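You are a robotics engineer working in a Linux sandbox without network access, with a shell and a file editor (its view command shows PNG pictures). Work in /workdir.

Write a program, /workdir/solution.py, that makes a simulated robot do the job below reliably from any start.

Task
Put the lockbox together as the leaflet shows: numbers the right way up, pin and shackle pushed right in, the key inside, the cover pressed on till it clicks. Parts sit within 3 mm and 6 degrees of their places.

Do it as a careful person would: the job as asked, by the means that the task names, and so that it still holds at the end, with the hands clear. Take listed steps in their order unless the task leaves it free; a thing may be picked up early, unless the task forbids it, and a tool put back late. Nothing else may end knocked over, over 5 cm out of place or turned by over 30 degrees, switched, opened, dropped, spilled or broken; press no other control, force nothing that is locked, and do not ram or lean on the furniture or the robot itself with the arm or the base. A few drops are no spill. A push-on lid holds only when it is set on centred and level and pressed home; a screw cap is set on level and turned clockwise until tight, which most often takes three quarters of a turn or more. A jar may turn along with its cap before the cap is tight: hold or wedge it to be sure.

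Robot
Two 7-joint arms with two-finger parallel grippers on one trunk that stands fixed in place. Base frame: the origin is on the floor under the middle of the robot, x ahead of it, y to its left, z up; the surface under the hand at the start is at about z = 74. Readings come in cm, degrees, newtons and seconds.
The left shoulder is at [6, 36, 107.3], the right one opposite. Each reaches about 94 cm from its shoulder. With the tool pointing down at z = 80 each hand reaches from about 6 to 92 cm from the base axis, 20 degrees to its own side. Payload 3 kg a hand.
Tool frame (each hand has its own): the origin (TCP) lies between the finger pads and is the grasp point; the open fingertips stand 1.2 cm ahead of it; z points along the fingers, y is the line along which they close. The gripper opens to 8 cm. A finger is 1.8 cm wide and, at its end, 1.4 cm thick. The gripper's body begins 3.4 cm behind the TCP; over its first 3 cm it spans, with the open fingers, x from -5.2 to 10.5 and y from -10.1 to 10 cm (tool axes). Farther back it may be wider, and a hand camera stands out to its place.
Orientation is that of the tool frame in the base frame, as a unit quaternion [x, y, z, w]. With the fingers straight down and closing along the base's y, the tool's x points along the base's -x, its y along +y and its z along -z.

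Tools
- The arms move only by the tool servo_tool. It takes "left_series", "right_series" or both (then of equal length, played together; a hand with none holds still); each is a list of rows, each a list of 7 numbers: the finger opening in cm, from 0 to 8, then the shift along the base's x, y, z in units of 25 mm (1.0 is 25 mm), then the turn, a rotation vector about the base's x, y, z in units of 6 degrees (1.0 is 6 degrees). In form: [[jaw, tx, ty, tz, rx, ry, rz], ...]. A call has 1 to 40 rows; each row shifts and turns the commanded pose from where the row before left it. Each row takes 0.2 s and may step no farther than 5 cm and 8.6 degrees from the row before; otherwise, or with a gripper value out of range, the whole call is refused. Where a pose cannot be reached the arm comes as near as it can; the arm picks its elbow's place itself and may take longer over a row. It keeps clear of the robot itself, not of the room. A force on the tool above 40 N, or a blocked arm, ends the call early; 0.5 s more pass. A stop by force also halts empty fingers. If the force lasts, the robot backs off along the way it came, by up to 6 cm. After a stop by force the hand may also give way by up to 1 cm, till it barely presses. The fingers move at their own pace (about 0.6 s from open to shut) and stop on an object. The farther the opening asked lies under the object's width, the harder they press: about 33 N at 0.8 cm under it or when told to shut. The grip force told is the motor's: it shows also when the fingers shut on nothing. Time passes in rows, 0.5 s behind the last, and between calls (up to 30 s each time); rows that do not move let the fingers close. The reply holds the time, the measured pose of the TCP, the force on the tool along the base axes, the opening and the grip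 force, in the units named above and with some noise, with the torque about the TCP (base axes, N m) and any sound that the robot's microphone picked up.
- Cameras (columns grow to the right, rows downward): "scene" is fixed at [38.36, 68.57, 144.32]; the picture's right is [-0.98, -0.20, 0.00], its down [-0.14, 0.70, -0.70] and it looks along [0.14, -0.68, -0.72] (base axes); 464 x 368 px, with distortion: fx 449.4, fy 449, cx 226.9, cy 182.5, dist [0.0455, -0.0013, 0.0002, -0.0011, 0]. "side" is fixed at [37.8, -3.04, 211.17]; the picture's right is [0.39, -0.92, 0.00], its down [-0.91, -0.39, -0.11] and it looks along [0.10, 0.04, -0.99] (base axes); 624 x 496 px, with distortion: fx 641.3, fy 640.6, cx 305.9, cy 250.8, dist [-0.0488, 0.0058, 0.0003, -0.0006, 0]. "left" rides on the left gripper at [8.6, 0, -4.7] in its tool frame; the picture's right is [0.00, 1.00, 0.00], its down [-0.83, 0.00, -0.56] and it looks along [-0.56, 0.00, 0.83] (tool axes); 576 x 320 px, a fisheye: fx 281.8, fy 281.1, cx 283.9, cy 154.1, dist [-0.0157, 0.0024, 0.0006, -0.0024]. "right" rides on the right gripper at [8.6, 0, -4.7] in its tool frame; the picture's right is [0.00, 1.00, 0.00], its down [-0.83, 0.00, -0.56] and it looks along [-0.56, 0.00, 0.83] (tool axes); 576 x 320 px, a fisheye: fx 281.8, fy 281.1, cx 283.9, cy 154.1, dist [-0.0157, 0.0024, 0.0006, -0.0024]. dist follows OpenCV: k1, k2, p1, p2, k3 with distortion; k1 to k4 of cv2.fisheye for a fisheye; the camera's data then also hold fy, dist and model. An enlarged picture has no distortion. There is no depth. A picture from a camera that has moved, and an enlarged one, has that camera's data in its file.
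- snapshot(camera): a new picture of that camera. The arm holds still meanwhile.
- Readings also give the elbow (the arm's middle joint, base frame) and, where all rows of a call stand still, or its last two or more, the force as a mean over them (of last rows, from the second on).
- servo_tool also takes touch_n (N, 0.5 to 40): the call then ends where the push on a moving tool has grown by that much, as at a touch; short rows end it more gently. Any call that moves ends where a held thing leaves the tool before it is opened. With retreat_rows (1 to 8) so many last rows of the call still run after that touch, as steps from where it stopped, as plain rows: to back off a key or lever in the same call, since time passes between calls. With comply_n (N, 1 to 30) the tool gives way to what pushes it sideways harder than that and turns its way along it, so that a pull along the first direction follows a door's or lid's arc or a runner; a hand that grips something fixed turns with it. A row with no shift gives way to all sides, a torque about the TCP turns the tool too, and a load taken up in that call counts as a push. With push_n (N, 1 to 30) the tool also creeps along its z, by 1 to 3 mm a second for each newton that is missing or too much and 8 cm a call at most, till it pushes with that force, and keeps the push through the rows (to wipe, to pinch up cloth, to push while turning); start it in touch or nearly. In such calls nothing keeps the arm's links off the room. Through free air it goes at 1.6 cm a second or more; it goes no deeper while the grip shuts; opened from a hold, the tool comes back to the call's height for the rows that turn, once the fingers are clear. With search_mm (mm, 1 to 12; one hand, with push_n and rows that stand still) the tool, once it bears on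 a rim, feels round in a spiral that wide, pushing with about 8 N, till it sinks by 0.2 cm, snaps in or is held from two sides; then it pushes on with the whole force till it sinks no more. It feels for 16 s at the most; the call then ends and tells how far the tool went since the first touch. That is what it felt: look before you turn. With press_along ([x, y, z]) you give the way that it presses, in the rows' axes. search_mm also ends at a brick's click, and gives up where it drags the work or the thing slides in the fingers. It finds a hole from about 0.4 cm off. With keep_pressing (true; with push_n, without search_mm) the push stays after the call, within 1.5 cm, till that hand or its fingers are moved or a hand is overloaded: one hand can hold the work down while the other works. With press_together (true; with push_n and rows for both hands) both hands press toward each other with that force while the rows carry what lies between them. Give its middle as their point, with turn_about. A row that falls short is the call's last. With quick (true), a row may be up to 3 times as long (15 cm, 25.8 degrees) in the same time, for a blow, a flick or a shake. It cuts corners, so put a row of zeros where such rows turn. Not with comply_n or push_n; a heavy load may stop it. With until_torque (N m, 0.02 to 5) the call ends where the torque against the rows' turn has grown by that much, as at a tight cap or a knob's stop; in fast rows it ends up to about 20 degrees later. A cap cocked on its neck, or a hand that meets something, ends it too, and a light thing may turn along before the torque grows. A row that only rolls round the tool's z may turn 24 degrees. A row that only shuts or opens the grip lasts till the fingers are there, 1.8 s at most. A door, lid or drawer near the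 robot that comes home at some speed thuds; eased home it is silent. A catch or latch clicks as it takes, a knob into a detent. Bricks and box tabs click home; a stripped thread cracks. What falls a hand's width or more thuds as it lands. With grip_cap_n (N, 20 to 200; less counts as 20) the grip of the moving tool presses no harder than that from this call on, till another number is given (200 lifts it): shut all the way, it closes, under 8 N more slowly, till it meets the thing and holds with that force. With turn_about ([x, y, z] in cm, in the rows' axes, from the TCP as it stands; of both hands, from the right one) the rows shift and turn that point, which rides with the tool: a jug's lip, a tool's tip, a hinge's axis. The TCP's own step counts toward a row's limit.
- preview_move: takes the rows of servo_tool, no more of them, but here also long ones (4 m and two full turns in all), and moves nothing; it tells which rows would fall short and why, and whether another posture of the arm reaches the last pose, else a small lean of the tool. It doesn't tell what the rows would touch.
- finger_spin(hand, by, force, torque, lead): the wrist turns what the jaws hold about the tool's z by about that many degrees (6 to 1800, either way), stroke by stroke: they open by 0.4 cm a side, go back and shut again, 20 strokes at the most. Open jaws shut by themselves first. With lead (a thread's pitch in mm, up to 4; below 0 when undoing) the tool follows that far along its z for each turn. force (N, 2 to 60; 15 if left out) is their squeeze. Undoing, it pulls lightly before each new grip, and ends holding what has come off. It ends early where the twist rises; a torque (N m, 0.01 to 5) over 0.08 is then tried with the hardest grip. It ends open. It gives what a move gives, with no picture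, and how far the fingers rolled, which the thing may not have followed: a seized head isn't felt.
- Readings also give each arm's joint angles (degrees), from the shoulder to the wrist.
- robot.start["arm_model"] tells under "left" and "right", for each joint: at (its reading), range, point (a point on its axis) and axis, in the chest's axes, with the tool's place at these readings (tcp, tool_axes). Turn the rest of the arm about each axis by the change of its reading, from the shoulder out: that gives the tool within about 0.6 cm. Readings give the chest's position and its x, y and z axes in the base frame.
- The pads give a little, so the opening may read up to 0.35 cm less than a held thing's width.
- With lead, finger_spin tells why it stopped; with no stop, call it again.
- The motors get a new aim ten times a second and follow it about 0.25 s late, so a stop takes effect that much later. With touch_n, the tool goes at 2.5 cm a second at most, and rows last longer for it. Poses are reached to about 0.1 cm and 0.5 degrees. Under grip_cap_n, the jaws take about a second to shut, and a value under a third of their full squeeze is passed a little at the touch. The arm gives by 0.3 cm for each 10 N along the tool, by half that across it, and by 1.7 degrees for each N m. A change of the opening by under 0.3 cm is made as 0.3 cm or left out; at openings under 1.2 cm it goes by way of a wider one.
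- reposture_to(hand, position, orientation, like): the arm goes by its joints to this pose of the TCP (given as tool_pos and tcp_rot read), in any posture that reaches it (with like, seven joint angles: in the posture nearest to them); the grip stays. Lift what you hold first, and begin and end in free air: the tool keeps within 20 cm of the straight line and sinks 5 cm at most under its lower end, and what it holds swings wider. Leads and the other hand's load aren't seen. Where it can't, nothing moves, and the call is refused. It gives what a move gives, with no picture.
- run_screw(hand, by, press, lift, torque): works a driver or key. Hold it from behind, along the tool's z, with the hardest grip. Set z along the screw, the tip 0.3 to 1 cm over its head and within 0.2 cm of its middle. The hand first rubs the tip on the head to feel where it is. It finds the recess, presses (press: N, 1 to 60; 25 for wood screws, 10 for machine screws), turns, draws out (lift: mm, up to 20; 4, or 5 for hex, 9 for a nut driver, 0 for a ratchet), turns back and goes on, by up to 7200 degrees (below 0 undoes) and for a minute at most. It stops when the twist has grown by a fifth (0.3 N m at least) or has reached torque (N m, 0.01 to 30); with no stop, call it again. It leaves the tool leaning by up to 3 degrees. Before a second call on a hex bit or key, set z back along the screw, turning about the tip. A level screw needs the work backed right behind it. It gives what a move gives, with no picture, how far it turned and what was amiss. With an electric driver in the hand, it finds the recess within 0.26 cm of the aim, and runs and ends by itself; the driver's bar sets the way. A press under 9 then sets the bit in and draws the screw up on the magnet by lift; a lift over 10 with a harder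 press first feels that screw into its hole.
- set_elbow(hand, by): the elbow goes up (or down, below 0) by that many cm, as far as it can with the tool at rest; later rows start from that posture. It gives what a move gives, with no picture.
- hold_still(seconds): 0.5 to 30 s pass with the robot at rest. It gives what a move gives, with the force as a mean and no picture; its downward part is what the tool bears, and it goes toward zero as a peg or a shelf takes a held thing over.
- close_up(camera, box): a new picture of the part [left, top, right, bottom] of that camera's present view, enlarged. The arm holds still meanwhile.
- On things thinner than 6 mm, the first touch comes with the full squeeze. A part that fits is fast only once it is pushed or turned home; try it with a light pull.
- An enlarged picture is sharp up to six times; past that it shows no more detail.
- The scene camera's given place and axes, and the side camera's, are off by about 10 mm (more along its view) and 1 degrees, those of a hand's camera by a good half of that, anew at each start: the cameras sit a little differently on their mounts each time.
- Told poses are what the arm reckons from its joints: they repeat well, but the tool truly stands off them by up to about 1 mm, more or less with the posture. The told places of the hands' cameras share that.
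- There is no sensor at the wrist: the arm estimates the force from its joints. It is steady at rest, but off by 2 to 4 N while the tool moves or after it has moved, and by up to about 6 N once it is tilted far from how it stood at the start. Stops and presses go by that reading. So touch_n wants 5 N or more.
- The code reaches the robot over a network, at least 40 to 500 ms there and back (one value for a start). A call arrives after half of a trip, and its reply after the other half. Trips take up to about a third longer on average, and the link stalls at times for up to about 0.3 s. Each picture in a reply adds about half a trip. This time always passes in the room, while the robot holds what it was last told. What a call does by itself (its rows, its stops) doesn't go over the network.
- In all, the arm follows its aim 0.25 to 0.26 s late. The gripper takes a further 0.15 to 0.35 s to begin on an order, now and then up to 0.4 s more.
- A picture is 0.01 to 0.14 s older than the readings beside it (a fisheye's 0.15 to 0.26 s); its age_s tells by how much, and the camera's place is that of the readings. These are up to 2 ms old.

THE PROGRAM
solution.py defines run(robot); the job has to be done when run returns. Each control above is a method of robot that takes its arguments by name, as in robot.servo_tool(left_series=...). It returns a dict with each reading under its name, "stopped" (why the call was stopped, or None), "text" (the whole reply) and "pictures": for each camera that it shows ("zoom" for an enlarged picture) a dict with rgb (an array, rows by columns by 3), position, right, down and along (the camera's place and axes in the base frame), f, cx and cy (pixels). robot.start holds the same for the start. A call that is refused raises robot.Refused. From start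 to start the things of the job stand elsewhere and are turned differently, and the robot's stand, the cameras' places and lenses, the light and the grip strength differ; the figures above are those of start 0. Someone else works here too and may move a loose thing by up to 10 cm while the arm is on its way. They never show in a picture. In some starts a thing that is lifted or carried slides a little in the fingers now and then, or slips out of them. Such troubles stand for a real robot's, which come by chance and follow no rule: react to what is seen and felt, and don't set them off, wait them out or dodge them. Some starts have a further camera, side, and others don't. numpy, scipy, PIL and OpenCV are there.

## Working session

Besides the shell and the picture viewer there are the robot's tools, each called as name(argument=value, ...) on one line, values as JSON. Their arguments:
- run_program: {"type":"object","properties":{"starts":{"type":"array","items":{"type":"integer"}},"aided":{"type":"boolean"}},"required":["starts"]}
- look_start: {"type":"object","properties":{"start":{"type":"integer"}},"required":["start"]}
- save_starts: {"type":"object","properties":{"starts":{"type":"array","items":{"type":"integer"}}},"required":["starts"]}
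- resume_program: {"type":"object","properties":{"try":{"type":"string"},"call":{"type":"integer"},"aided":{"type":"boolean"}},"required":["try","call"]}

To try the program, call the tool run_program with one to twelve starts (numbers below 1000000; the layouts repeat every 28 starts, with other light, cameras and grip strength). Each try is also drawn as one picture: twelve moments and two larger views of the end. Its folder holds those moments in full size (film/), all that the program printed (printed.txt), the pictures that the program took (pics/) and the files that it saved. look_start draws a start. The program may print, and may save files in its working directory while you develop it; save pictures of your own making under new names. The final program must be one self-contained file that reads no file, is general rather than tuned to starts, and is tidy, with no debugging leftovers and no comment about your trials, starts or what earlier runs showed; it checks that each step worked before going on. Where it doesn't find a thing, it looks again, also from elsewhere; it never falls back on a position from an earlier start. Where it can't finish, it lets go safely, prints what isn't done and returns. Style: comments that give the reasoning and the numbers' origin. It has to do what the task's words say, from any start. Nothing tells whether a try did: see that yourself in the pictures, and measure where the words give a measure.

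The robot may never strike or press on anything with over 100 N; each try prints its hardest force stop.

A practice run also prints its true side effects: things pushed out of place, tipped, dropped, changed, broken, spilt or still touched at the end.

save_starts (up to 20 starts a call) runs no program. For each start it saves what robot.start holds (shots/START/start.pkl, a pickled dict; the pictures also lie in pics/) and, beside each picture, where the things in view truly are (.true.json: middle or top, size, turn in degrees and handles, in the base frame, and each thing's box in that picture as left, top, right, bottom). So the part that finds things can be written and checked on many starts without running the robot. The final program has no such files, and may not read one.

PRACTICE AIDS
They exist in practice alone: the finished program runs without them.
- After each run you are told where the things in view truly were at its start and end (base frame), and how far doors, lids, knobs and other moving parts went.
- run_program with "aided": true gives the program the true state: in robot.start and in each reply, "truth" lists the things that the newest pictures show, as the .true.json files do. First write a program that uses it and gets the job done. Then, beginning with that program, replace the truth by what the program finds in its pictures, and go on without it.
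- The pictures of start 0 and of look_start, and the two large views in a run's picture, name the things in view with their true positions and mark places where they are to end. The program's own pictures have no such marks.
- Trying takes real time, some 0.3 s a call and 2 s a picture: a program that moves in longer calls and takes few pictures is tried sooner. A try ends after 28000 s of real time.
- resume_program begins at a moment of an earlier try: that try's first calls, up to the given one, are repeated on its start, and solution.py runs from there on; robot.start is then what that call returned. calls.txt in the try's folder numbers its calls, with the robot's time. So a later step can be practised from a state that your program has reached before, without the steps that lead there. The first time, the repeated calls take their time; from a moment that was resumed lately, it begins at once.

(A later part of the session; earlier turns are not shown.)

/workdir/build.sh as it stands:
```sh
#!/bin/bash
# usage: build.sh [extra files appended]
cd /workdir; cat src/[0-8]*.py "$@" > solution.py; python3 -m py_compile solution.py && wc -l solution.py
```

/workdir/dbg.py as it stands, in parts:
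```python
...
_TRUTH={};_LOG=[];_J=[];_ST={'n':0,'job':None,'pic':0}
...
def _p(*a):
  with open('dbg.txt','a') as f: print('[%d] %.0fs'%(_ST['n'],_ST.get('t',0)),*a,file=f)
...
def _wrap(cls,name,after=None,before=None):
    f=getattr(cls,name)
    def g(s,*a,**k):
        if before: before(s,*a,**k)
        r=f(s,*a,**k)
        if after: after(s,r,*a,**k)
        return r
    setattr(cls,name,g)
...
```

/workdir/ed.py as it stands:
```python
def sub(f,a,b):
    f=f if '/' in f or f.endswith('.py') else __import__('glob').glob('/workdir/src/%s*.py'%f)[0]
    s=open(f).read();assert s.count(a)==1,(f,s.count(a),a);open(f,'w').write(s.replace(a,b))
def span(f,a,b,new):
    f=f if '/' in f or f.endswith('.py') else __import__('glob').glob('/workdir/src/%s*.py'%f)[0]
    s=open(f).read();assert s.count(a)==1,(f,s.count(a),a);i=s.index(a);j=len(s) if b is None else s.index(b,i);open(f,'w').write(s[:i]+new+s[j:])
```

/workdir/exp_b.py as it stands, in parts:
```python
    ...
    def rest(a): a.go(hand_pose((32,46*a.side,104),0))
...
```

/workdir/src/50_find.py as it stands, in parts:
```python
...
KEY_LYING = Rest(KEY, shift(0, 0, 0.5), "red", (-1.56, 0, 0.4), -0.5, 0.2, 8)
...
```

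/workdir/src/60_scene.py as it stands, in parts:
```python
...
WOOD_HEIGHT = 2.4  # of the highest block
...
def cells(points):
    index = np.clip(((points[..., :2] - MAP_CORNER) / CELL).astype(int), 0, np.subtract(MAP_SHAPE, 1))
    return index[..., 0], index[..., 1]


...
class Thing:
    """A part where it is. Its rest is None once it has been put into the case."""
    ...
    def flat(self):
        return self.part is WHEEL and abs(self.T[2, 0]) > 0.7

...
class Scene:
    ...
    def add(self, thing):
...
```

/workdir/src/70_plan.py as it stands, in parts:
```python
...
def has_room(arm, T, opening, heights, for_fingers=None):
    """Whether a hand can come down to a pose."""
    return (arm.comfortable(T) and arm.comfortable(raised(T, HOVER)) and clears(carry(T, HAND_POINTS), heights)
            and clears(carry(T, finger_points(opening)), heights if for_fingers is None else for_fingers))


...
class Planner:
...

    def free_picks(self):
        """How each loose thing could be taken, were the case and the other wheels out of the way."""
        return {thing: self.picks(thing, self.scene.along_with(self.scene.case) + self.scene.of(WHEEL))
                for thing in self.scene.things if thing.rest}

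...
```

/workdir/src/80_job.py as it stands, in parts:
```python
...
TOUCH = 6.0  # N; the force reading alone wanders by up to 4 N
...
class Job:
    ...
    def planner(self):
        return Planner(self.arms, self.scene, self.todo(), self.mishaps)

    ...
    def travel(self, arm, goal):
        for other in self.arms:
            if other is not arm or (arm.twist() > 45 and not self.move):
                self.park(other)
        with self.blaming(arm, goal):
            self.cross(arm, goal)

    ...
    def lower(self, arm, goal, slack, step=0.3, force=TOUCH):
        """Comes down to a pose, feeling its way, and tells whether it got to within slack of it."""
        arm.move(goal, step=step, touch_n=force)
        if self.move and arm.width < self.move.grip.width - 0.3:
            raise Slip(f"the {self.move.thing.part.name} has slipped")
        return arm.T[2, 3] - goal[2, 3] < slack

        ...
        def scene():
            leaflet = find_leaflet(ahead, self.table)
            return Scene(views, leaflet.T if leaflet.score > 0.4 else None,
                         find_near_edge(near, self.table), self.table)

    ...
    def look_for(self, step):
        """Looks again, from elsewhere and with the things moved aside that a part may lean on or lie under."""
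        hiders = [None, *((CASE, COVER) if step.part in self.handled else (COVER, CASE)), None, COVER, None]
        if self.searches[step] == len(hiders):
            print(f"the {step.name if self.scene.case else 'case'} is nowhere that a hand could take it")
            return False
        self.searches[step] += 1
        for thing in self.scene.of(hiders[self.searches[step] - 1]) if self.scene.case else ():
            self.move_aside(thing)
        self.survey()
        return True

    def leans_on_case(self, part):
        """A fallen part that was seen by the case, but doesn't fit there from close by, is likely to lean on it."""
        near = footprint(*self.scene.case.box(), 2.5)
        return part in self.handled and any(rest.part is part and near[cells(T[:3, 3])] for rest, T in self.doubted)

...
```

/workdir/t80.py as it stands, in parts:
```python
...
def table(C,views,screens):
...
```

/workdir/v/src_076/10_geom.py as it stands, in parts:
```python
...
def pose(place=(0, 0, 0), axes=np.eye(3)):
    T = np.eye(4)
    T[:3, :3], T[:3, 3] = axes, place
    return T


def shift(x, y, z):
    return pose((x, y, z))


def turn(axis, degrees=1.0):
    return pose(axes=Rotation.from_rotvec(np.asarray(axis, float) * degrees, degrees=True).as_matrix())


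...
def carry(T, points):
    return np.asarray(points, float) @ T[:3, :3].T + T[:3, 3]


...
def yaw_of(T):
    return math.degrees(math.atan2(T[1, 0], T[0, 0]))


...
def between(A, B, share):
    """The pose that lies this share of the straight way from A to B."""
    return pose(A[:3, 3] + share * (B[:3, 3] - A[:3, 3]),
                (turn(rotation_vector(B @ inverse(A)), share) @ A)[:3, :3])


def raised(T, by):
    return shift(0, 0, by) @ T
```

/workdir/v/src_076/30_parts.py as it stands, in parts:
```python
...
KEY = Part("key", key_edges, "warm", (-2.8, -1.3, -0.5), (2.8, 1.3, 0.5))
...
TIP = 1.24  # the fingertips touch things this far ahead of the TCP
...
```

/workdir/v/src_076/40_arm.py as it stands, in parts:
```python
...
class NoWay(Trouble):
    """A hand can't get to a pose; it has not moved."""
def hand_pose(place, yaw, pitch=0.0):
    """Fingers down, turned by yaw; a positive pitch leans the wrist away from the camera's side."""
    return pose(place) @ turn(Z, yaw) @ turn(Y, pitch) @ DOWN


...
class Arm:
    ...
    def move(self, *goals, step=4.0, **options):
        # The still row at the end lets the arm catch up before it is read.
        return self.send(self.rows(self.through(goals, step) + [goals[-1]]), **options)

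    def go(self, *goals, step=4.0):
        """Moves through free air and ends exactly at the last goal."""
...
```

```bash
cd /workdir; ls runs | grep ^081; for s in 1197 1200; do echo == $s; grep -n "STRESS\|SURVEY\|!!\|measure key\|FALLEN key" runs/081_start$s/dbg.txt | cut -c1-230 | awk '/STRESS dropped/{n++} {print}' | grep -A14 -B1 "STRESS dropped" | grep -i -v "measure wheel" | tail -70; done | cut -c1-200 | head -150
```

```text
081_start1179
081_start1190
081_start1197
081_start1200
== 1197
12:[90] 156s STRESS result ok1
13:[94] 164s STRESS dropped [ 81.44 -19.38  74.9 ] -134.79697655835017
14:[145] 235s SURVEY case(60.6 -7.1 103) pin(82.2 -24.9 5)
21:[161] 271s STRESS result ok1
22:[167] 282s STRESS dropped [ 65.58 -34.42  74.8 ] 100.44460498027385
23:[232] 377s SURVEY case(60.6 -7.1 102) pin(67.2 -44.6 104)
30:[246] 409s STRESS result ok1
32:[326] 537s SURVEY case(60.5 -7.1 102) wheel(50.1 -21.9 152) wheel(73.9 -3.6 58) wheel(76.2 6.8 42)
41:[342] 573s STRESS result ok1
42:[350] 588s STRESS dropped [ 69.26 -19.03  74.8 ] -156.4046677259123
45:[440] 735s SURVEY case(60.6 -7.0 103) wheel(69.4 -19.0 23) wheel(73.9 -3.6 57) wheel(76.3 6.7 40)
49:[495] 819s SURVEY case(60.6 -7.2 102) wheel(69.5 -16.8 24) wheel(76.2 7.0 49) wheel(73.9 -3.6 58)
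58:[508] 848s STRESS result ok2
59:[513] 858s STRESS dropped [ 59.56 -25.76  74.8 ] 89.42296360825233
61:[581] 958s SURVEY case(60.6 -7.1 102) wheel(59.8 -22.1 6) wheel(73.9 -3.8 64) wheel(76.2 6.8 39)
72:[612] 1018s !! the wheel is out of the left hand's reach; looking again
73:[667] 1104s SURVEY case(60.6 -7.1 102) wheel(48.1 -14.0 40) wheel(73.9 -3.6 57) wheel(76.3 7.0 48)
89:[710] 1200s STRESS result ok2
93:[788] 1328s SURVEY case(60.6 -7.0 102) key(66.4 5.0 -30)
95:[793] 1341s   measure key 0.75 [-0.05 -0.05  0.    0.18]
97:[796] 1346s   measure key 0.79 [ 0.01 -0.   -0.   -0.01]
100:[804] 1359s STRESS result ok1
101:[812] 1373s STRESS dropped [67.02 13.94 75.2 ] -111.68453167349266
107:[869] 1446s SURVEY case(60.5 -7.1 102) key(62.7 14.7 121)
116:[931] 1539s SURVEY case(60.6 -7.0 103) key(60.7 13.6 122)
118:[940] 1562s   measure key 0.62 [-0.01  0.01 -0.   -1.53]
120:[943] 1566s   measure key 0.70 [-0.03  0.01 -0.   -0.05]
123:[948] 1576s STRESS result ok2
124:[952] 1586s STRESS dropped [63.51 20.91 75.2 ] -109.03438098693327
125:[1019] 1684s   FALLEN key 0.22 3 [61.89 22.47 76.62] [39. -3.] off [-0.26  0.33  2.13]
126:[1019] 1684s !! the key isn't where it was seen; looking again
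128:[1089] 1788s   FALLEN key 0.21 3 [63.2  24.53 74.09] [-30.  41.] off [-0.9  -0.71 -0.4 ]
129:[1089] 1788s !! the key isn't where it was seen; looking again
130:[1157] 1891s   FALLEN key 0.20 3 [64.31 24.51 75.99] [ 43. -25.] off [ 0.06 -0.45  1.5 ]
131:[1157] 1891s !! the key isn't where it was seen; looking again
132:[1212] 1970s SURVEY case(60.6 -7.1 102)
133:[1281] 2075s   FALLEN key 0.25 3 [64.22 23.21 74.97] [-40. -29.] off [-1.02 -0.02  0.48]
134:[1281] 2075s !! the key isn't where it was seen; looking again
135:[1349] 2178s   FALLEN key 0.23 3 [64.6  24.12 76.07] [ 45. -13.] off [ 0.38 -0.89  1.58]
136:[1349] 2178s !! the key isn't where it was seen; looking again
137:[1411] 2271s   FALLEN key 0.22 3 [62.01 22.51 76.53] [40. -4.] off [-0.15  0.74  2.04]
138:[1411] 2271s !! the key isn't where it was seen; looking again
140:[1484] 2380s   FALLEN key 0.21 3 [64.61 24.25 73.85] [-40.   5.] off [ 0.59 -0.95 -0.64]
--
182:[2504] 3950s STRESS result ok1
183:[2512] 3964s STRESS dropped [76.63 19.71 75.2 ] 160.40965606235318
185:[2588] 4082s SURVEY case(44.1 -1.8 -31) cover(76.5 21.0 -21)
192:[2603] 4110s STRESS result ok1
193:[2610] 4121s STRESS dropped [69.22 12.9  75.2 ] 163.11315977907574
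195:[2666] 4200s SURVEY case(44.1 -1.8 -31) cover(70.6 12.4 -16)
202:[2680] 4227s STRESS result ok1
205:[2688] 4243s !! not done: cover
== 1200
12:[92] 125s STRESS result ok1
13:[101] 141s STRESS dropped [ 76.87 -13.15  74.9 ] 125.32334335447547
15:[168] 221s SURVEY case(54.7 2.0 129) pin(76.6 -12.8 -56)
31:[210] 285s STRESS result ok1
32:[218] 297s STRESS dropped [ 66.88 -17.91  74.8 ] 9.73286217534358
38:[271] 348s SURVEY case(54.8 2.0 129) pin(73.1 -5.5 114)
53:[315] 425s STRESS result ok1
60:[378] 492s SURVEY case(54.8 2.0 129) wheel(78.7 -27.3 165) wheel(74.5 8.6 10) wheel(48.0 -25.4 87)
70:[396] 524s STRESS result ok1
71:[404] 536s STRESS dropped [ 78.84 -13.96  74.9 ] 128.68585225069307
74:[472] 622s SURVEY case(54.7 1.9 129) wheel(78.8 -27.2 170) wheel(74.5 8.5 6) wheel(79.8 26.3 2)
77:[477] 632s !! the wheel isn't where it was seen; looking again
80:[550] 721s SURVEY case(54.8 2.0 129) wheel(78.8 -27.2 170) wheel(74.6 8.6 6) wheel(90.8 -11.5 84)
82:[550] 721s !! there is no way to get at the wheel 1; looking again
85:[620] 808s !! the wheel isn't where it was seen; looking again
89:[685] 884s !! the wheel isn't where it was seen; looking again
93:[772] 998s !! the wheel isn't where it was seen; looking again
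95:[846] 1088s !! the wheel isn't where it was seen; looking again
99:[912] 1165s !! the wheel isn't where it was seen; looking again
101:[983] 1242s !! the wheel isn't where it was seen; looking again
103:[1055] 1325s !! the wheel isn't where it was seen; looking again
105:[1121] 1401s !! the wheel isn't where it was seen; looking again
107:[1200] 1502s SURVEY case(54.8 2.0 129) wheel(75.1 -19.3 62) wheel(78.9 -27.2 -62) wheel(76.5 25.6 26)
111:[1210] 1517s !! the wheel isn't where it was seen; looking again
--
194:[2897] 3569s STRESS result ok1
195:[2901] 3577s STRESS dropped [71.35 11.47 75.2 ] -95.56590160733381
201:[2961] 3642s   FALLEN key 0.41 3 [72.69 10.54 76.84] [-11.  13.] off [-0.68  0.79  2.36]
202:[2961] 3642s !! the key isn't where it was seen; looking again
208:[3040] 3732s   FALLEN key 0.81 3 [71.6  11.93 76.94] [  0. -11.] off [-0.68  0.25  2.46]
209:[3040] 3732s SURVEY case(42.0 5.9 -50) key(71.6 11.9 79)
212:[3049] 3747s   measure key 0.64 [ 0.1  -0.04  0.03  0.65]
214:[3052] 3750s   measure key 0.69 [-0.05  0.01  0.07  0.2 ]
220:[3079] 3806s   measure key 0.75 [-0.16  0.11 -0.    0.56]
222:[3082] 3809s   measure key 0.85 [ 0.01  0.02  0.01 -0.02]
225:[3090] 3819s STRESS result ok2
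226:[3096] 3832s STRESS dropped [74.43  9.49 75.2 ] -147.84739959621174
233:[3171] 3923s   FALLEN key 0.30 3 [74.3   6.73 73.74] [-39. -19.] off [-0.39 -0.71 -0.74]
234:[3171] 3923s !! the key isn't where it was seen; looking again
235:[3240] 4009s   FALLEN key 0.23 3 [73.15  8.23 74.26] [-23.  38.] off [-0.81 -0.3  -0.22]
236:[3240] 4009s !! the key isn't where it was seen; looking again
242:[3310] 4089s   FALLEN key 0.23 3 [73.94  6.51 74.18] [-49.  -8.] off [-0.55  0.98 -0.3 ]
243:[3310] 4089s !! the key isn't where it was seen; looking again
246:[3375] 4170s   FALLEN key 0.25 3 [74.18  6.58 74.44] [-39. -23.] off [-0.97 -1.   -0.04]
247:[3375] 4170s !! the key isn't where it was seen; looking again
248:[3446] 4257s   FALLEN key 0.26 3 [73.28  8.37 75.47] [ 10. -40.] off [-0.31 -0.18  0.99]
249:[3446] 4257s !! the key isn't where it was seen; looking again
255:[3517] 4338s   FALLEN key 0.23 3 [74.56  7.08 75.05] [-30.  15.] off [0.07 1.46 0.57]
256:[3517] 4338s !! the key isn't where it was seen; looking again
262:[3572] 4389s SURVEY case(42.0 5.9 -50)
263:[3642] 4473s   FALLEN key 0.28 3 [71.93  7.17 76.51] [43.  9.] off [ 0.76 -0.09  2.03]
--
378:[4981] 6011s STRESS result ok1
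379:[4989] 6022s STRESS dropped [68.27 16.07 75.2 ] 123.95057194436204
380:[5064] 6108s SURVEY case(54.0 -3.8 -155) cover(70.5 14.4 104)
387:[5080] 6133s STRESS result ok1
388:[5088] 6145s STRESS dropped [80.38 11.44 75.2 ] -98.96815574768969
394:[5150] 6207s SURVEY case(54.0 -3.8 -155) cover(81.2 12.0 -116)
401:[5164] 6230s STRESS result ok1
403:[5173] 6244s !! not done: cover
```

```bash
cd /workdir; sed -n 1,110p src/50_find.py
```

```text
# ---------------------------------------------------------------------------
# Finding and measuring the parts
# ---------------------------------------------------------------------------

# How far a pixel differs from the table in a channel, in logarithms. Each limit lies about midway
# between the material and its nearest rival: shadow, the table, wood, and wood again.
TINTS = {"dark": ("slate", -0.42), "wood": ("steel", 0.22), "brass": ("brass", -0.48), "red": ("red", -0.5)}


@dataclass(frozen=True, eq=False)
class Rest:
    """A way for a part to lie, and how to look for it."""
    part: Part
    lift: np.ndarray  # its pose over the spot of the table under its origin; None if that may be any
    tint: str
    anchor: tuple  # this point of the part lies...
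    near: float  # ...within so many cm of the tint (if negative: so far inside it)
    step: float  # between the places that are tried
    turn: float  # between the yaws that are tried; no edge is then missed by much over half a step
    propped: bool = False  # on a piece of wood
    guise: Part = None  # what is seen of the part from afar, if not its outline


CASE_STANDING = Rest(CASE, shift(0, 0, 3.82), "dark", (0, 0, 0), -2.0, 0.5, 5)
COVER_LYING = Rest(COVER, shift(0, 0, 1.5), "dark", (0, 0, 0.35), -1.4, 0.6, 6, guise=DARK_COVER)
COVER_ON_BLOCK = replace(COVER_LYING, lift=shift(0, 0, 2.0), propped=True)
WHEEL_STANDING = Rest(WHEEL, shift(0, 0, 1.55), "dark", (0, 0, 0), 1.0, 0.25, 12)
WHEEL_FLAT = Rest(WHEEL, shift(0, 0, 0.6) @ turn(Y, -90), "dark", (0.6, 0, 0), -0.9, 0.2, 360)
PIN_LYING = Rest(PIN, shift(0, 0, 0.43) @ turn(Y, -3.3), "brass", (3.8, 0, 0), 0.3, 0.25, 3)
PIN_IN_GROOVE = replace(PIN_LYING, lift=shift(0, 0, 1.5), propped=True)
SHACKLE_LYING = Rest(SHACKLE, shift(0, 0, 0.39), "gleam", (LEG, -1, 0), 0.1, 0.25, 4, guise=GLEAM)
SHACKLE_DULL = Rest(SHACKLE, SHACKLE_LYING.lift, "shade", (LEG, -1, 0), 0.3, 0.35, 5, guise=SHADE)
SHACKLE_ON_BLOCK = Rest(SHACKLE, shift(0, 0, 2.2), "wood", (0, -1, -0.4), -1.0, 0.3, 5, propped=True,
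                        guise=replace(STEEL, edges=leg_edges))
SHACKLE_ON_EDGE = Rest(SHACKLE, shift(0, 0, 1.5), "wood", (0, 3.75, 0), -0.1, 0.3, 8, propped=True,
                       guise=replace(STEEL, edges=bow_edges))
KEY_LYING = Rest(KEY, shift(0, 0, 0.5), "red", (-1.56, 0, 0.4), -0.5, 0.2, 8)

# In the order of search: what is found first is not mistaken for something else later.
RESTS = {COVER: [COVER_ON_BLOCK], KEY: [KEY_LYING], PIN: [PIN_LYING, PIN_IN_GROOVE],
         SHACKLE: [SHACKLE_LYING, SHACKLE_DULL, SHACKLE_ON_BLOCK, SHACKLE_ON_EDGE],
         WHEEL: [WHEEL_STANDING, WHEEL_FLAT]}
ON_TABLE = {rest.part: rest for rest in
            (CASE_STANDING, WHEEL_STANDING, PIN_LYING, SHACKLE_LYING, KEY_LYING, COVER_LYING)}
ON_CASE = {part: replace(rest, lift=None) for part, rest in ON_TABLE.items()}
ON_WOOD = {part: replace(rest, propped=True) for part, rest in ON_CASE.items()}

FLAT = (1, 1, 0.03, 0.05, 0.05, 8)  # spreads for a part that may only slide and turn on a level face
LOOSE = (1, 1, 0.15, 1.5, 1.5, 8)  # and for one whose height and slope come from other pictures


def level_grid(xs, ys, z):
    return np.stack(np.broadcast_arrays(np.asarray(xs, float)[:, None], np.asarray(ys, float)[None], z), -1)


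def silhouette(view, T, low, high, margin=0.0):
    """The pixels that a posed box covers."""
    mask = np.zeros(view.rgb.shape[:2], np.uint8)
    pixels = np.clip(view.project(corners(T, low, high, margin)), -5000, 5000)
    return cv2.fillConvexPoly(mask, cv2.convexHull(pixels.astype(np.int32)), 1) > 0


def mounted(model, T):
    """A model as it is seen from a frame in which it has the pose T."""
    return lambda eye: placed(T, model(carry(inverse(T), eye)))


def sweep(part, view, T, yaws, offsets, blur, screens, pivot=(0, 0, 0)):
    """Poses and merits of the part, turned from T about an upright axis through its pivot, and slid."""
    poses, merit = [], []
    for yaw in yaws:
        turned = pose(carry(T, pivot)) @ turn(Z, yaw) @ pose(-carry(T, pivot)) @ T
        moves = np.tile(np.eye(4), (len(offsets), 1, 1))
        moves[:, :3, 3] = offsets @ turned[:3, :3]
        poses.append(turned @ moves)
        merit.append(merits(part.edges, turned, [view], moves, part.channel, blur, screens))
    return np.concatenate(poses), np.concatenate(merit)


def refine(part, T, view, spread, screens=(), frame=None, reach=0.25):
    """Fits a part that is known to about reach. The spreads hold in the given frame, by default its own."""
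    frame = T if frame is None else frame
    model = mounted(part.edges, inverse(frame) @ T)
    found = fit(model, frame, [view], spread, part.channel, reach, screens)
    found = fit(model, found.T, [view], spread, part.channel, 0.08, screens, prior=frame)
    return Fit(found.T @ inverse(frame) @ T, found.score)


def contrast(part, T, view, screens):
    """How strong the part's edges are in the picture, up to 1."""
    return merits(part.edges, T, [view], np.eye(4)[None], part.channel, 0.08, screens)[0]


def measure(part, T, view, radius, angle, screens=(), spread=FLAT):
    """A part that has slid up to radius cm and turned up to angle degrees from T."""
    # The case is large enough for its size in the picture to tell its height better than the table does.
    spread, fits = (1, 1, 0.2, *FLAT[3:]) if part is CASE else spread, []
    # The shackle's gleam is plainer than its outline, but in low sunlight it lies off the rod's middle.
    passes = [(SHINING, 0.15, 0.12), (SHACKLE, 0.1, 0.04)] if part is SHACKLE else [(part, 0.15, 0.12)]
    for guise, step, blur in passes:
        steps = np.arange(-radius, radius + 0.01, step)
        yaw_step = math.degrees(1.67 * step / np.linalg.norm(part.high[:2]))
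        yaws = np.linspace(-angle, angle, 2 * math.ceil(angle / yaw_step) + 1)
        poses, merit = sweep(guise, view, T, yaws, level_grid(steps, steps, 0.0).reshape(-1, 3), blur, screens)
        best = poses[merit.argmax()]
        fits.append(refine(part, best, view, spread, screens, pose(best[:3, 3]), 0.1 if part is SHACKLE else 0.25))
    return best_fit(fits)
```

```bash
cd /workdir; cp -r src v/src_081; cat ed.py; python3 - <<'E'
from ed import *
sub('70','''    def free_picks(self):''','''    def sweeping(self, spot):
        """An arm and two poses between which its shut fingertips pass over a spot, toward the most open table."""
        heights = self.scene.heights()
        room, spot = self.scene.room(heights), np.r_[spot[:2], self.scene.table + WOOD_HEIGHT + 0.4 + TIP]
        for yaw in sorted(range(0, 360, 30), key=lambda yaw: -room[cells(carry(pose(spot) @ turn(Z, yaw), 4 * X))]):
            for arm, side in itertools.product(self.arms, (0, 180)):
                ends = [pose(spot) @ turn(Z, yaw) @ hand_pose(x * X, side) for x in (-3.5, 1.5)]
                if all(has_room(arm, T, 0.0, heights) for T in ends):
                    return arm, *ends
        raise NoWay("no hand can reach the place")

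    def free_picks(self):''')
sub('80','''        self.searches[step] += 1
''','''        self.searches[step] += 1
        if self.scene.case and step.part is KEY and KEY in self.handled:
            self.topple()
''')
sub('80','''    def leans_on_case(self, part):''','''    def topple(self):
        """A fallen key that is seen from afar time and again, but never fits from close by, stands on its head."""
        heads = [carry(T, rest.anchor) for rest, T in self.doubted if rest is KEY_LYING]
        for head in heads:
            same = [other for other in heads if math.dist(head, other) < 2.5]
            if len(same) > 1:
                self.doubted = [(rest, T) for rest, T in self.doubted if rest is not KEY_LYING]
                arm, start, end = self.planner().sweeping(np.mean(same, 0))
                arm.jaw = 0.0
                self.travel(arm, raised(start, 4))
                if self.lower(arm, start, 0.3):
                    arm.move(end, step=0.4, touch_n=TOUCH)
                return arm.go(raised(arm.T, 4), step=0.6)

    def leans_on_case(self, part):''')
E
sed -i "s/^SPARTS=.*/SPARTS=['key'];NDROP=4/" stress6.py
cat >> dbg.py <<'E'
_wrap(Planner,'sweeping',lambda s,r,spot:_p('SWEEP',spot,r[0].name,r[1][:3,3],r[2][:3,3],_TRUTH.get('key',{}).get('centre')))
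E
./build.sh dbg.py stress6.py
```

```text
def sub(f,a,b):
    f=f if '/' in f or f.endswith('.py') else __import__('glob').glob('/workdir/src/%s*.py'%f)[0]
    s=open(f).read();assert s.count(a)==1,(f,s.count(a),a);open(f,'w').write(s.replace(a,b))
def span(f,a,b,new):
    f=f if '/' in f or f.endswith('.py') else __import__('glob').glob('/workdir/src/%s*.py'%f)[0]
    s=open(f).read();assert s.count(a)==1,(f,s.count(a),a);i=s.index(a);j=len(s) if b is None else s.index(b,i);open(f,'w').write(s[:i]+new+s[j:])
2460 solution.py
```

run_program(starts=[1197,1200,1179,1190], aided=true)

```text
start 1197: the program ran to its end; ended at 4700 s after 2941 calls; force stops 0; side effects: none; picture: runs/082_start1197/film.png
truly, at the start (base frame, cm): lockbox case middle [60.6, -7.0, 75.9], turned 103.0 degrees; number wheel middle [76.3, 7.0, 75.5], turned -135.0 degrees; number wheel middle [74.0, -3.6, 75.5], turned -120.0 degrees; number wheel middle [50.2, -21.9, 75.5], turned 152.0 degrees; axle pin middle [64.4, -32.8, 75.5], turned -86.0 degrees; steel shackle middle [83.4, -14.7, 76.2], turned -57.0 degrees; door key middle [66.4, 5.1, 74.5], turned -31.0 degrees; lockbox cover middle [75.5, 29.2, 75.2], turned 85.0 degrees; wheel holder middle [66.9, -28.5, 74.8], turned -86.0 degrees; cover rest block middle [72.0, 19.0, 75.2], turned -90.0 degrees; shackle block middle [82.3, -15.5, 74.9], turned -57.0 degrees
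truly, at the end (base frame, cm): lockbox case middle [46.0, -7.9, 75.9], turned 13.0 degrees; number wheel middle [76.3, 7.0, 75.5], turned -135.0 degrees; number wheel middle [74.0, -3.6, 75.5], turned -120.0 degrees; number wheel middle [50.2, -21.9, 75.5], turned 152.0 degrees; axle pin middle [64.4, -32.8, 75.5], turned -86.0 degrees; steel shackle middle [83.4, -14.7, 76.2], turned -57.0 degrees; door key middle [72.7, 25.3, 75.3], turned 177.0 degrees; lockbox cover middle [75.8, 29.9, 75.2], turned 83.0 degrees
the fingers were stopped on their way to the key; looking again
the key isn't where it was seen; looking again
the key isn't where it was seen; looking again
the key isn't where it was seen; looking again
the key isn't where it was seen; looking again
the key isn't where it was seen; looking again
the key isn't where it was seen; looking again
the key isn't where it was seen; looking again
the key isn't where it was seen; looking again
the key isn't where it was seen; looking again
the key isn't where it was seen; looking again
the key isn't where it was seen; looking again
the key isn't where it was seen; looking again
the key isn't where it was seen; looking again
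the key isn't where it was seen; looking again
the key isn't where it was seen; looking again
the key isn't where it was seen; looking again
the key isn't where it was seen; looking again
the key isn't where it was seen; looking again
the key isn't where it was seen; looking again
the key isn't where it was seen; looking again
the key isn't where it was seen; looking again
there is no way to get at the key; looking again
the key isn't where it was seen; looking again
the key isn't where it was seen; looking again
the key isn't where it was seen; looking again
the key isn't where it was seen; looking again
the key isn't where it was seen; looking again
the key isn't where it was seen; looking again
the key isn't where it was seen; looking again
the key isn't where it was seen; looking again
the key is nowhere that a hand could take it
STRESS key ok1 ok1 ok2 ok1 FAIL37
not done: key

start 1200: the program ran to its end; ended at 1682 s after 1392 calls; force stops 0; side effects: none; picture: runs/082_start1200/film.png
truly, at the start (base frame, cm): lockbox case middle [54.8, 1.9, 75.9], turned 129.0 degrees; number wheel middle [74.5, 8.5, 75.5], turned -174.0 degrees; number wheel middle [47.7, -25.3, 75.5], turned -91.0 degrees; number wheel middle [78.9, -27.2, 75.5], turned 169.0 degrees; axle pin middle [72.2, -39.9, 74.5], turned 166.0 degrees; steel shackle middle [79.3, -18.1, 76.2], turned -116.0 degrees; door key middle [77.0, -3.0, 74.5], turned -48.0 degrees; lockbox cover middle [80.1, 20.2, 76.2], turned -160.0 degrees; wheel holder middle [66.0, -25.0, 74.8], turned -90.0 degrees; shackle block middle [78.1, -17.5, 74.9], turned -116.0 degrees; cover rest block middle [75.6, 15.2, 75.2], turned -78.0 degrees
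truly, at the end (base frame, cm): lockbox case middle [42.0, 6.0, 75.9], turned -51.0 degrees; number wheel middle [74.6, 8.6, 75.5], turned -170.0 degrees; number wheel middle [47.7, -25.3, 75.5], turned -91.0 degrees; number wheel middle [78.9, -27.2, 75.5], turned 169.0 degrees; axle pin middle [72.2, -39.9, 74.5], turned 166.0 degrees; steel shackle middle [79.3, -18.1, 76.2], turned -116.0 degrees; door key middle [73.3, 16.7, 75.9], turned -162.0 degrees; lockbox cover middle [80.2, 19.9, 76.2], turned -160.0 degrees
the key isn't where it was seen; looking again
the fingers were stopped on their way to the key; looking again
the key isn't where it was seen; looking again
there is no way to get at the key; looking again
there is no way to get at the key; looking again
the fingers were stopped on their way to the key; looking again
there is no way to get at the key; looking again
there is no way to get at the key; looking again
the fingers were stopped on their way to the key; looking again
there is no way to get at the key; looking again
the key isn't where it was seen; looking again
there is no way to get at the key; looking again
there is no way to get at the key; looking again
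the key is nowhere that a hand could take it
STRESS key ok1 ok1 ok2 ok4 FAIL10
not done: key

start 1179: the program ran to its end; ended at 3616 s after 2826 calls; force stops 0; side effects: none; picture: runs/082_start1179/film.png
truly, at the start (base frame, cm): lockbox case middle [78.0, 6.8, 75.9], turned -64.0 degrees; number wheel middle [72.5, 17.1, 75.5], turned 87.0 degrees; number wheel middle [70.8, -25.5, 75.5], turned 99.0 degrees; number wheel middle [53.8, -7.1, 75.5], turned -175.0 degrees; axle pin middle [47.1, -20.7, 74.5], turned 31.0 degrees; steel shackle middle [82.3, -12.4, 76.2], turned -117.0 degrees; door key middle [53.6, 1.4, 74.5], turned -147.0 degrees; lockbox cover middle [69.7, 28.2, 76.4], turned -1.0 degrees; cover rest block middle [74.7, 32.7, 75.2], turned -67.0 degrees; wheel holder middle [66.0, -15.0, 74.8], turned -90.0 degrees; shackle block middle [81.1, -11.8, 74.9], turned -117.0 degrees
truly, at the end (base frame, cm): lockbox case middle [70.5, 6.7, 75.9], turned -63.0 degrees; number wheel middle [72.5, 17.1, 75.5], turned 87.0 degrees; number wheel middle [70.8, -25.5, 75.5], turned 99.0 degrees; number wheel middle [53.8, -7.1, 75.5], turned -175.0 degrees; axle pin middle [47.1, -20.7, 74.5], turned 31.0 degrees; steel shackle middle [82.3, -12.4, 76.2], turned -117.0 degrees; door key middle [61.4, 36.5, 75.3], turned 180.0 degrees; lockbox cover middle [69.7, 28.2, 76.4], turned -1.0 degrees
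there is no way to get at the key; looking again
the fingers were stopped on their way to the key; looking again
there is no way to get at the key; looking again
the key isn't where it was seen; looking again
the fingers were stopped on their way to the key; looking again
there is no way to get at the key; looking again
the left hand has lost what it held; looking again
the key isn't where it was seen; looking again
the key isn't where it was seen; looking again
the key isn't where it was seen; looking again
the key isn't where it was seen; looking again
the key isn't where it was seen; looking again
the case isn't where it was seen; looking again
the key isn't where it was seen; looking again
the key isn't where it was seen; looking again
the key isn't where it was seen; looking again
the key isn't where it was seen; looking again
the key isn't where it was seen; looking again
the key isn't where it was seen; looking again
the key isn't where it was seen; looking again
the key isn't where it was seen; looking again
the key isn't where it was seen; looking again
the key isn't where it was seen; looking again
the key isn't where it was seen; looking again
the key isn't where it was seen; looking again
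the key isn't where it was seen; looking again
the key isn't where it was seen; looking again
the key isn't where it was seen; looking again
the key isn't where it was seen; looking again
the key isn't where it was seen; looking again
the key isn't where it was seen; looking again
the key isn't where it was seen; looking again
STRESS key ok1 ok4 ok7 FAIL30
not done: key

start 1190: the program ran to its end; ended at 2584 s after 2144 calls; force stops 0; side effects: none; picture: runs/082_start1190/film.png
truly, at the start (base frame, cm): lockbox case middle [71.4, 4.9, 75.9], turned -110.0 degrees; number wheel middle [85.4, 8.1, 75.5], turned 78.0 degrees; number wheel middle [55.1, 7.1, 75.5], turned -100.0 degrees; number wheel middle [78.4, -27.1, 75.5], turned 180.0 degrees; axle pin middle [57.5, -19.7, 74.5], turned -125.0 degrees; steel shackle middle [84.7, -13.0, 76.2], turned -97.0 degrees; door key middle [67.3, 19.8, 74.5], turned -35.0 degrees; lockbox cover middle [81.0, 26.0, 76.4], turned -125.0 degrees; wheel holder middle [71.0, -15.0, 74.8], turned -90.0 degrees; cover rest block middle [84.0, 20.0, 75.2], turned -108.0 degrees; shackle block middle [83.4, -12.9, 74.9], turned -97.0 degrees
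truly, at the end (base frame, cm): lockbox case middle [46.2, 3.9, 75.9], turned -125.0 degrees; number wheel middle [85.4, 8.1, 75.5], turned 78.0 degrees; number wheel middle [55.1, 7.1, 75.5], turned -100.0 degrees; number wheel middle [78.4, -27.1, 75.5], turned 180.0 degrees; axle pin middle [57.5, -19.7, 74.5], turned -125.0 degrees; steel shackle middle [84.7, -13.0, 76.2], turned -97.0 degrees; door key middle [83.1, 37.8, 75.3], turned 92.0 degrees; lockbox cover middle [81.0, 26.0, 76.4], turned -125.0 degrees
the key isn't where it was seen; looking again
the key isn't where it was seen; looking again
the key isn't where it was seen; looking again
the key isn't where it was seen; looking again
the key isn't where it was seen; looking again
the key isn't where it was seen; looking again
the key isn't where it was seen; looking again
the key isn't where it was seen; looking again
the key isn't where it was seen; looking again
the key isn't where it was seen; looking again
the key isn't where it was seen; looking again
the key isn't where it was seen; looking again
the key isn't where it was seen; looking again
the key isn't where it was seen; looking again
the key isn't where it was seen; looking again
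the key isn't where it was seen; looking again
the key isn't where it was seen; looking again
the key isn't where it was seen; looking again
the key isn't where it was seen; looking again
the key isn't where it was seen; looking again
the key isn't where it was seen; looking again
the key isn't where it was seen; looking again
the key isn't where it was seen; looking again
the key isn't where it was seen; looking again
STRESS key ok1 ok1 FAIL30
not done: key
```

```bash
cd /workdir; for s in 1197 1200 1179 1190; do echo == $s; grep "STRESS\|SURVEY\|SWEEP\|FALLEN key\|measure key\|PLAN" runs/082_start$s/dbg.txt | cut -c1-170 | awk '{a[NR]=$0} /STRESS dropped/{n=NR} END{for(i=n;i<=NR&&i<n+26;i++)print a[i]}'; done
```

```text
== 1197
[395] 638s STRESS dropped [71.96 23.89 75.2 ] 31.621311843117095
[459] 738s   FALLEN key 0.84 3 [72.18 24.25 76.54] [ 0. 50.] off [-1.28 -0.    2.06]
[459] 738s SURVEY case(60.6 -7.1 102) key(72.2 24.3 179)
[459] 738s PLAN key : key at [72.2 24.3] 179, left arm, cost 0.7 (grip 0 lean 0) -> [73.18 24.25] 179
[528] 850s   FALLEN key 0.41 3 [72.6  25.05 75.4 ] [  1. -43.] off [-1.03 -0.94  0.92]
[598] 958s   FALLEN key 0.38 3 [72.58 25.03 75.39] [ -0. -41.] off [-0.96 -0.75  0.91]
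[669] 1069s   FALLEN key 0.38 3 [72.63 25.02 75.46] [ -2. -41.] off [-0.35 -0.38  0.98]
[715] 1136s SURVEY case(60.6 -7.1 102)
[715] 1136s SWEEP [74.94 25.59 74.88] left [71.91 27.34 78.02] [76.24 24.84 78.02] None
[790] 1264s   FALLEN key 0.45 3 [72.62 25.11 75.95] [-1. 37.] off [-0.93 -0.63  1.47]
[853] 1365s   FALLEN key 0.39 3 [72.64 25.09 75.36] [  2. -37.] off [-0.34 -0.31  0.88]
[916] 1465s   FALLEN key 0.37 3 [72.6  25.01 75.41] [ -1. -40.] off [-0.98 -0.97  0.93]
[970] 1543s SURVEY case(60.6 -7.0 102)
[970] 1543s SWEEP [74.92 25.58 74.88] left [71.89 27.33 78.02] [76.22 24.83 78.02] None
[1089] 1751s   FALLEN key 0.38 3 [72.62 25.01 75.52] [ -2. -39.] off [-0.44 -0.39  1.04]
[1152] 1850s   FALLEN key 0.39 3 [72.6  25.02 75.4 ] [ -1. -40.] off [-0.95 -0.96  0.92]
[1223] 1961s   FALLEN key 0.39 3 [72.6  25.07 75.99] [-2. 37.] off [-0.93 -0.66  1.51]
[1281] 2044s SURVEY case(46.0 -8.0 13)
[1281] 2044s SWEEP [74.93 25.57 74.88] left [71.9  27.32 78.02] [76.23 24.82 78.02] None
[1365] 2193s   FALLEN key 0.38 3 [72.59 25.01 75.5 ] [ -1. -38.] off [-0.92 -0.95  1.02]
[1439] 2314s   FALLEN key 0.42 3 [72.62 25.02 75.42] [ -2. -36.] off [-0.93 -0.77  0.94]
[1518] 2443s   FALLEN key 0.37 3 [72.6  25.09 75.29] [  3. -36.] off [-0.4  -0.4   0.81]
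[1587] 2552s   FALLEN key 0.20 3 [72.7  25.55 75.08] [  4. -38.] off [-0.88 -0.42  0.6 ]
[1650] 2653s   FALLEN key 0.27 3 [73.82 24.43 76.32] [36. 13.] off [0.3  0.58 1.84]
[1706] 2734s SURVEY case(46.0 -8.0 13)
[1706] 2734s SWEEP [74.86 25.57 74.88] left [71.83 27.32 78.02] [76.16 24.82 78.02] None
== 1200
[645] 778s STRESS dropped [73.64 18.79 75.2 ] -17.45098183689496
[724] 877s   FALLEN key 0.63 3 [73.31 16.84 75.76] [ -9. -38.] off [-0.41 -0.15  1.26]
[724] 877s SURVEY case(54.8 2.0 129) key(73.3 16.8 -155)
[724] 877s PLAN key : none
[792] 956s   FALLEN key 0.58 3 [73.26 16.82 75.78] [-10. -36.] off [-0.59  0.01  1.28]
[792] 956s SURVEY case(54.8 1.9 129) key(73.3 16.8 -156)
[792] 956s PLAN key : none
[886] 1077s   FALLEN key 0.66 3 [73.32 16.82 75.74] [-10. -38.] off [-1.09 -0.56  1.24]
[886] 1077s SURVEY case(41.9 5.9 -50) key(73.3 16.8 -155)
[886] 1077s PLAN key : key at [73.3 16.8] -155, left arm, cost 0.8 (grip 0 lean 0) -> [74.32 16.82] -155
[962] 1173s   FALLEN key 0.61 3 [73.31 16.72 75.86] [ -9. -34.] off [-0.44 -0.16  1.36]
[962] 1173s SURVEY case(42.0 5.9 -50) key(73.3 16.7 -158)
[962] 1173s PLAN key : none
[1034] 1256s   FALLEN key 0.72 3 [73.33 16.72 75.81] [ -6. -35.] off [-0.53 -0.    1.31]
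[1034] 1256s SURVEY case(41.9 6.0 -50) key(73.3 16.7 -158)
[1034] 1256s PLAN key : none
[1106] 1340s   FALLEN key 0.68 3 [73.35 16.74 75.75] [ -5. -34.] off [-1.08 -0.61  1.25]
[1106] 1340s SURVEY case(41.9 6.0 -50) key(73.3 16.7 -158)
[1106] 1340s PLAN key : key at [73.3 16.7] -158, left arm, cost 0.9 (grip 0 lean 0) -> [74.35 17.74] -158
[1176] 1424s   FALLEN key 0.75 3 [73.35 16.69 75.8 ] [ -4. -33.] off [-0.39 -0.17  1.3 ]
[1176] 1424s SURVEY case(41.9 5.9 -50) key(73.4 16.7 -159)
[1176] 1424s PLAN key : none
[1244] 1501s   FALLEN key 0.50 3 [73.34 16.69 75.84] [ -7. -19.] off [-0.45  0.02  1.34]
[1244] 1501s SURVEY case(42.0 5.9 -50) key(73.3 16.7 -160)
[1244] 1501s PLAN key : key at [73.3 16.7] -160, left arm, cost 0.7 (grip 0 lean 20) -> [52. 14.] 139
[1249] 1513s   measure key 0.48 [-0.09 -0.06 -0.02 -0.12]
== 1179
[866] 1113s STRESS dropped [68.34 34.56 75.2 ] 125.87533927224968
[922] 1172s SURVEY case(78.2 6.4 -63) key(61.5 36.6 177)
[922] 1172s PLAN key : key at [61.5 36.6] 177, left arm, cost 0.5 (grip 0 lean 0) 
[927] 1186s   measure key 0.26 [ 0.29  0.57 -0.   -3.59]
[994] 1269s SURVEY case(78.1 6.5 -63) key(61.4 36.4 176)
[994] 1269s PLAN key : key at [61.4 36.4] 176, left arm, cost 0.5 (grip 0 lean 0) 
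[997] 1278s   measure key 0.38 [-1.03  0.16  0.    3.02]
[1068] 1365s SURVEY case(78.1 6.5 -63)
[1068] 1365s SWEEP [62.99 36.38 74.89] left [62.99 39.88 78.03] [62.99 34.88 78.03] None
[1134] 1451s SURVEY case(78.2 6.5 -63) key(61.4 36.6 177)
[1134] 1451s PLAN key : key at [61.4 36.6] 177, left arm, cost 0.5 (grip 0 lean 0) 
[1139] 1461s   measure key 0.21 [-1.01  0.61  0.   -4.15]
[1193] 1518s SURVEY case(78.2 6.5 -63) key(61.4 36.4 176)
[1193] 1518s PLAN key : key at [61.4 36.4] 176, left arm, cost 0.5 (grip 0 lean 0) 
[1198] 1528s   measure key 0.39 [-1.02  0.22  0.    3.08]
[1252] 1585s SURVEY case(78.1 6.5 -63) key(61.7 36.4 174)
[1252] 1585s PLAN key : key at [61.7 36.4] 174, left arm, cost 0.5 (grip 0 lean 0) 
[1256] 1598s   measure key 0.28 [ 0.61  0.37 -0.   -1.11]
[1316] 1666s SURVEY case(78.2 6.4 -63)
[1316] 1666s SWEEP [63.1  36.36 74.89] left [63.1  39.86 78.03] [63.1  34.86 78.03] None
[1388] 1759s SURVEY case(70.4 6.6 -63) key(61.4 36.5 176)
[1388] 1759s PLAN key : key at [61.4 36.5] 176, left arm, cost 0.4 (grip 0 lean 0) 
[1393] 1770s   measure key 0.23 [-1.06  0.42  0.   -2.59]
[1450] 1830s SURVEY case(70.6 6.6 -63) key(61.8 36.3 175)
[1450] 1830s PLAN key : key at [61.8 36.3] 175, left arm, cost 0.4 (grip 0 lean 0) 
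[1455] 1840s   measure key 0.21 [-0.58  0.35  0.   -1.67]
== 1190
[180] 221s STRESS dropped [78.87 26.48 75.2 ] 80.46719039374712
[231] 273s SURVEY case(71.3 5.0 -110) key(83.5 38.5 100)
[231] 273s PLAN key : key at [83.5 38.5] 100, left arm, cost 0.8 (grip 0 lean 0) 
[236] 287s   measure key 0.21 [-0.31  0.42 -0.    6.27]
[292] 344s SURVEY case(71.3 5.0 -110) key(83.4 38.3 93)
[292] 344s PLAN key : key at [83.4 38.3] 93, left arm, cost 0.8 (grip 0 lean 0) 
[296] 357s   measure key 0.26 [-0.11  0.9  -0.   -6.61]
[355] 419s SURVEY case(71.4 4.8 -110) key(83.4 38.2 93)
[355] 419s PLAN key : key at [83.4 38.2] 93, left arm, cost 0.8 (grip 0 lean 0) 
[360] 431s   measure key 0.28 [-0.09  0.86 -0.   -6.79]
[417] 489s SURVEY case(71.3 5.0 -110)
[417] 489s SWEEP [83.58 36.79 74.89] left [81.83 39.82 78.03] [84.33 35.49 78.03] None
[475] 560s SURVEY case(71.3 5.0 -110) key(83.4 38.3 93)
[475] 560s PLAN key : key at [83.4 38.3] 93, left arm, cost 0.8 (grip 0 lean 0) 
[480] 572s   measure key 0.25 [ 0.58  0.76 -0.   -7.32]
[537] 632s SURVEY case(71.4 4.8 -110) key(83.4 38.2 93)
[537] 632s PLAN key : key at [83.4 38.2] 93, left arm, cost 0.8 (grip 0 lean 0) 
[540] 641s   measure key 0.21 [-0.04  0.84 -0.   -6.56]
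[593] 695s SURVEY case(71.3 5.0 -110)
[593] 695s SWEEP [83.47 36.69 74.89] left [80.44 38.44 78.03] [84.77 35.94 78.03] None
[684] 810s SURVEY case(46.1 4.0 -125) key(83.5 38.3 93)
[684] 810s PLAN key : key at [83.5 38.3] 93, left arm, cost 0.6 (grip 0 lean 0) 
[689] 820s   measure key 0.20 [-0.42  1.17 -0.   -8.26]
[754] 895s SURVEY case(46.0 4.0 -125) key(83.6 38.2 97)
[754] 895s PLAN key : key at [83.6 38.2] 97, left arm, cost 0.6 (grip 0 lean 0) 
[759] 907s   measure key 0.36 [-1.09  1.    0.   -5.92]
```

```bash
cd /workdir; python3 - <<'E'
from ed import *
span('70','''    def sweeping(self, spot):''','''    def free_picks(self):''','''    def toppling(self, key):
        """An arm and two poses between which its shut fingertips tip over a key that stands on its head or its edge:
        as low as the blocks allow, rather against its face, and toward open table."""
        heights, head = self.scene.heights([key]), carry(key.T, KEY_LYING.anchor)
        room = self.scene.room(heights).clip(max=3)
        ways = [shift(*head[:2], self.scene.table + TIP) @ turn(Z, yaw_of(key.T) + yaw) for yaw in range(0, 360, 30)]
        ways.sort(key=lambda way: 3 * abs(way[:3, 0] @ key.T[:3, 0]) - room[cells(carry(way, 3 * X))])
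        for height, way, arm, yaw in itertools.product((1.5, WOOD_HEIGHT + 0.4), ways, self.arms, (0, 180)):
            ends = [way @ hand_pose((x, 0, height), yaw) for x in (-3, 1.5)]
            if all(has_room(arm, between(*ends, share), 0.0, heights) for share in (0, 0.5, 1)):
                return arm, *ends
        raise NoWay("no hand can reach the key")

''')
span('80','''    def topple(self):''','''    def leans_on_case(self, part):''','''    def topple(self):
        """A fallen key that is seen from afar time and again, but never fits from close by, doesn't lie flat."""
        seen = [T for rest, T in self.doubted if rest is KEY_LYING]
        for A, B in itertools.combinations(seen, 2):
            if math.dist(carry(A, KEY_LYING.anchor), carry(B, KEY_LYING.anchor)) < 2:
                self.doubted = [(rest, T) for rest, T in self.doubted if rest is not KEY_LYING]
                key = Thing(KEY, KEY_LYING, A)
                self.scene.add(key)
                arm, start, end = self.planner().toppling(key)
                arm.jaw = 0.0
                self.travel(arm, raised(start, 4))
                if self.lower(arm, start, 0.3):
                    arm.move(end, step=0.4, touch_n=TOUCH)
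                return arm.go(raised(arm.T, 4), step=0.6)

''')
sub('dbg.py',"""_wrap(Planner,'sweeping',lambda s,r,spot:_p('SWEEP',spot,""","""_wrap(Planner,'toppling',lambda s,r,key:_p('SWEEP',key.T[:3,3],""")
E
sed -i "s/^SPARTS=.*/SPARTS=['key'];NDROP=4;MOST_MOVES=14/" stress6.py
grep -n "between(" src/*.py; ./build.sh dbg.py stress6.py
```

```text
src/10_geom.py:79:def between(A, B, share):
src/70_plan.py:329:            if all(has_room(arm, between(*ends, share), 0.0, heights) for share in (0, 0.5, 1)):
2463 solution.py
```

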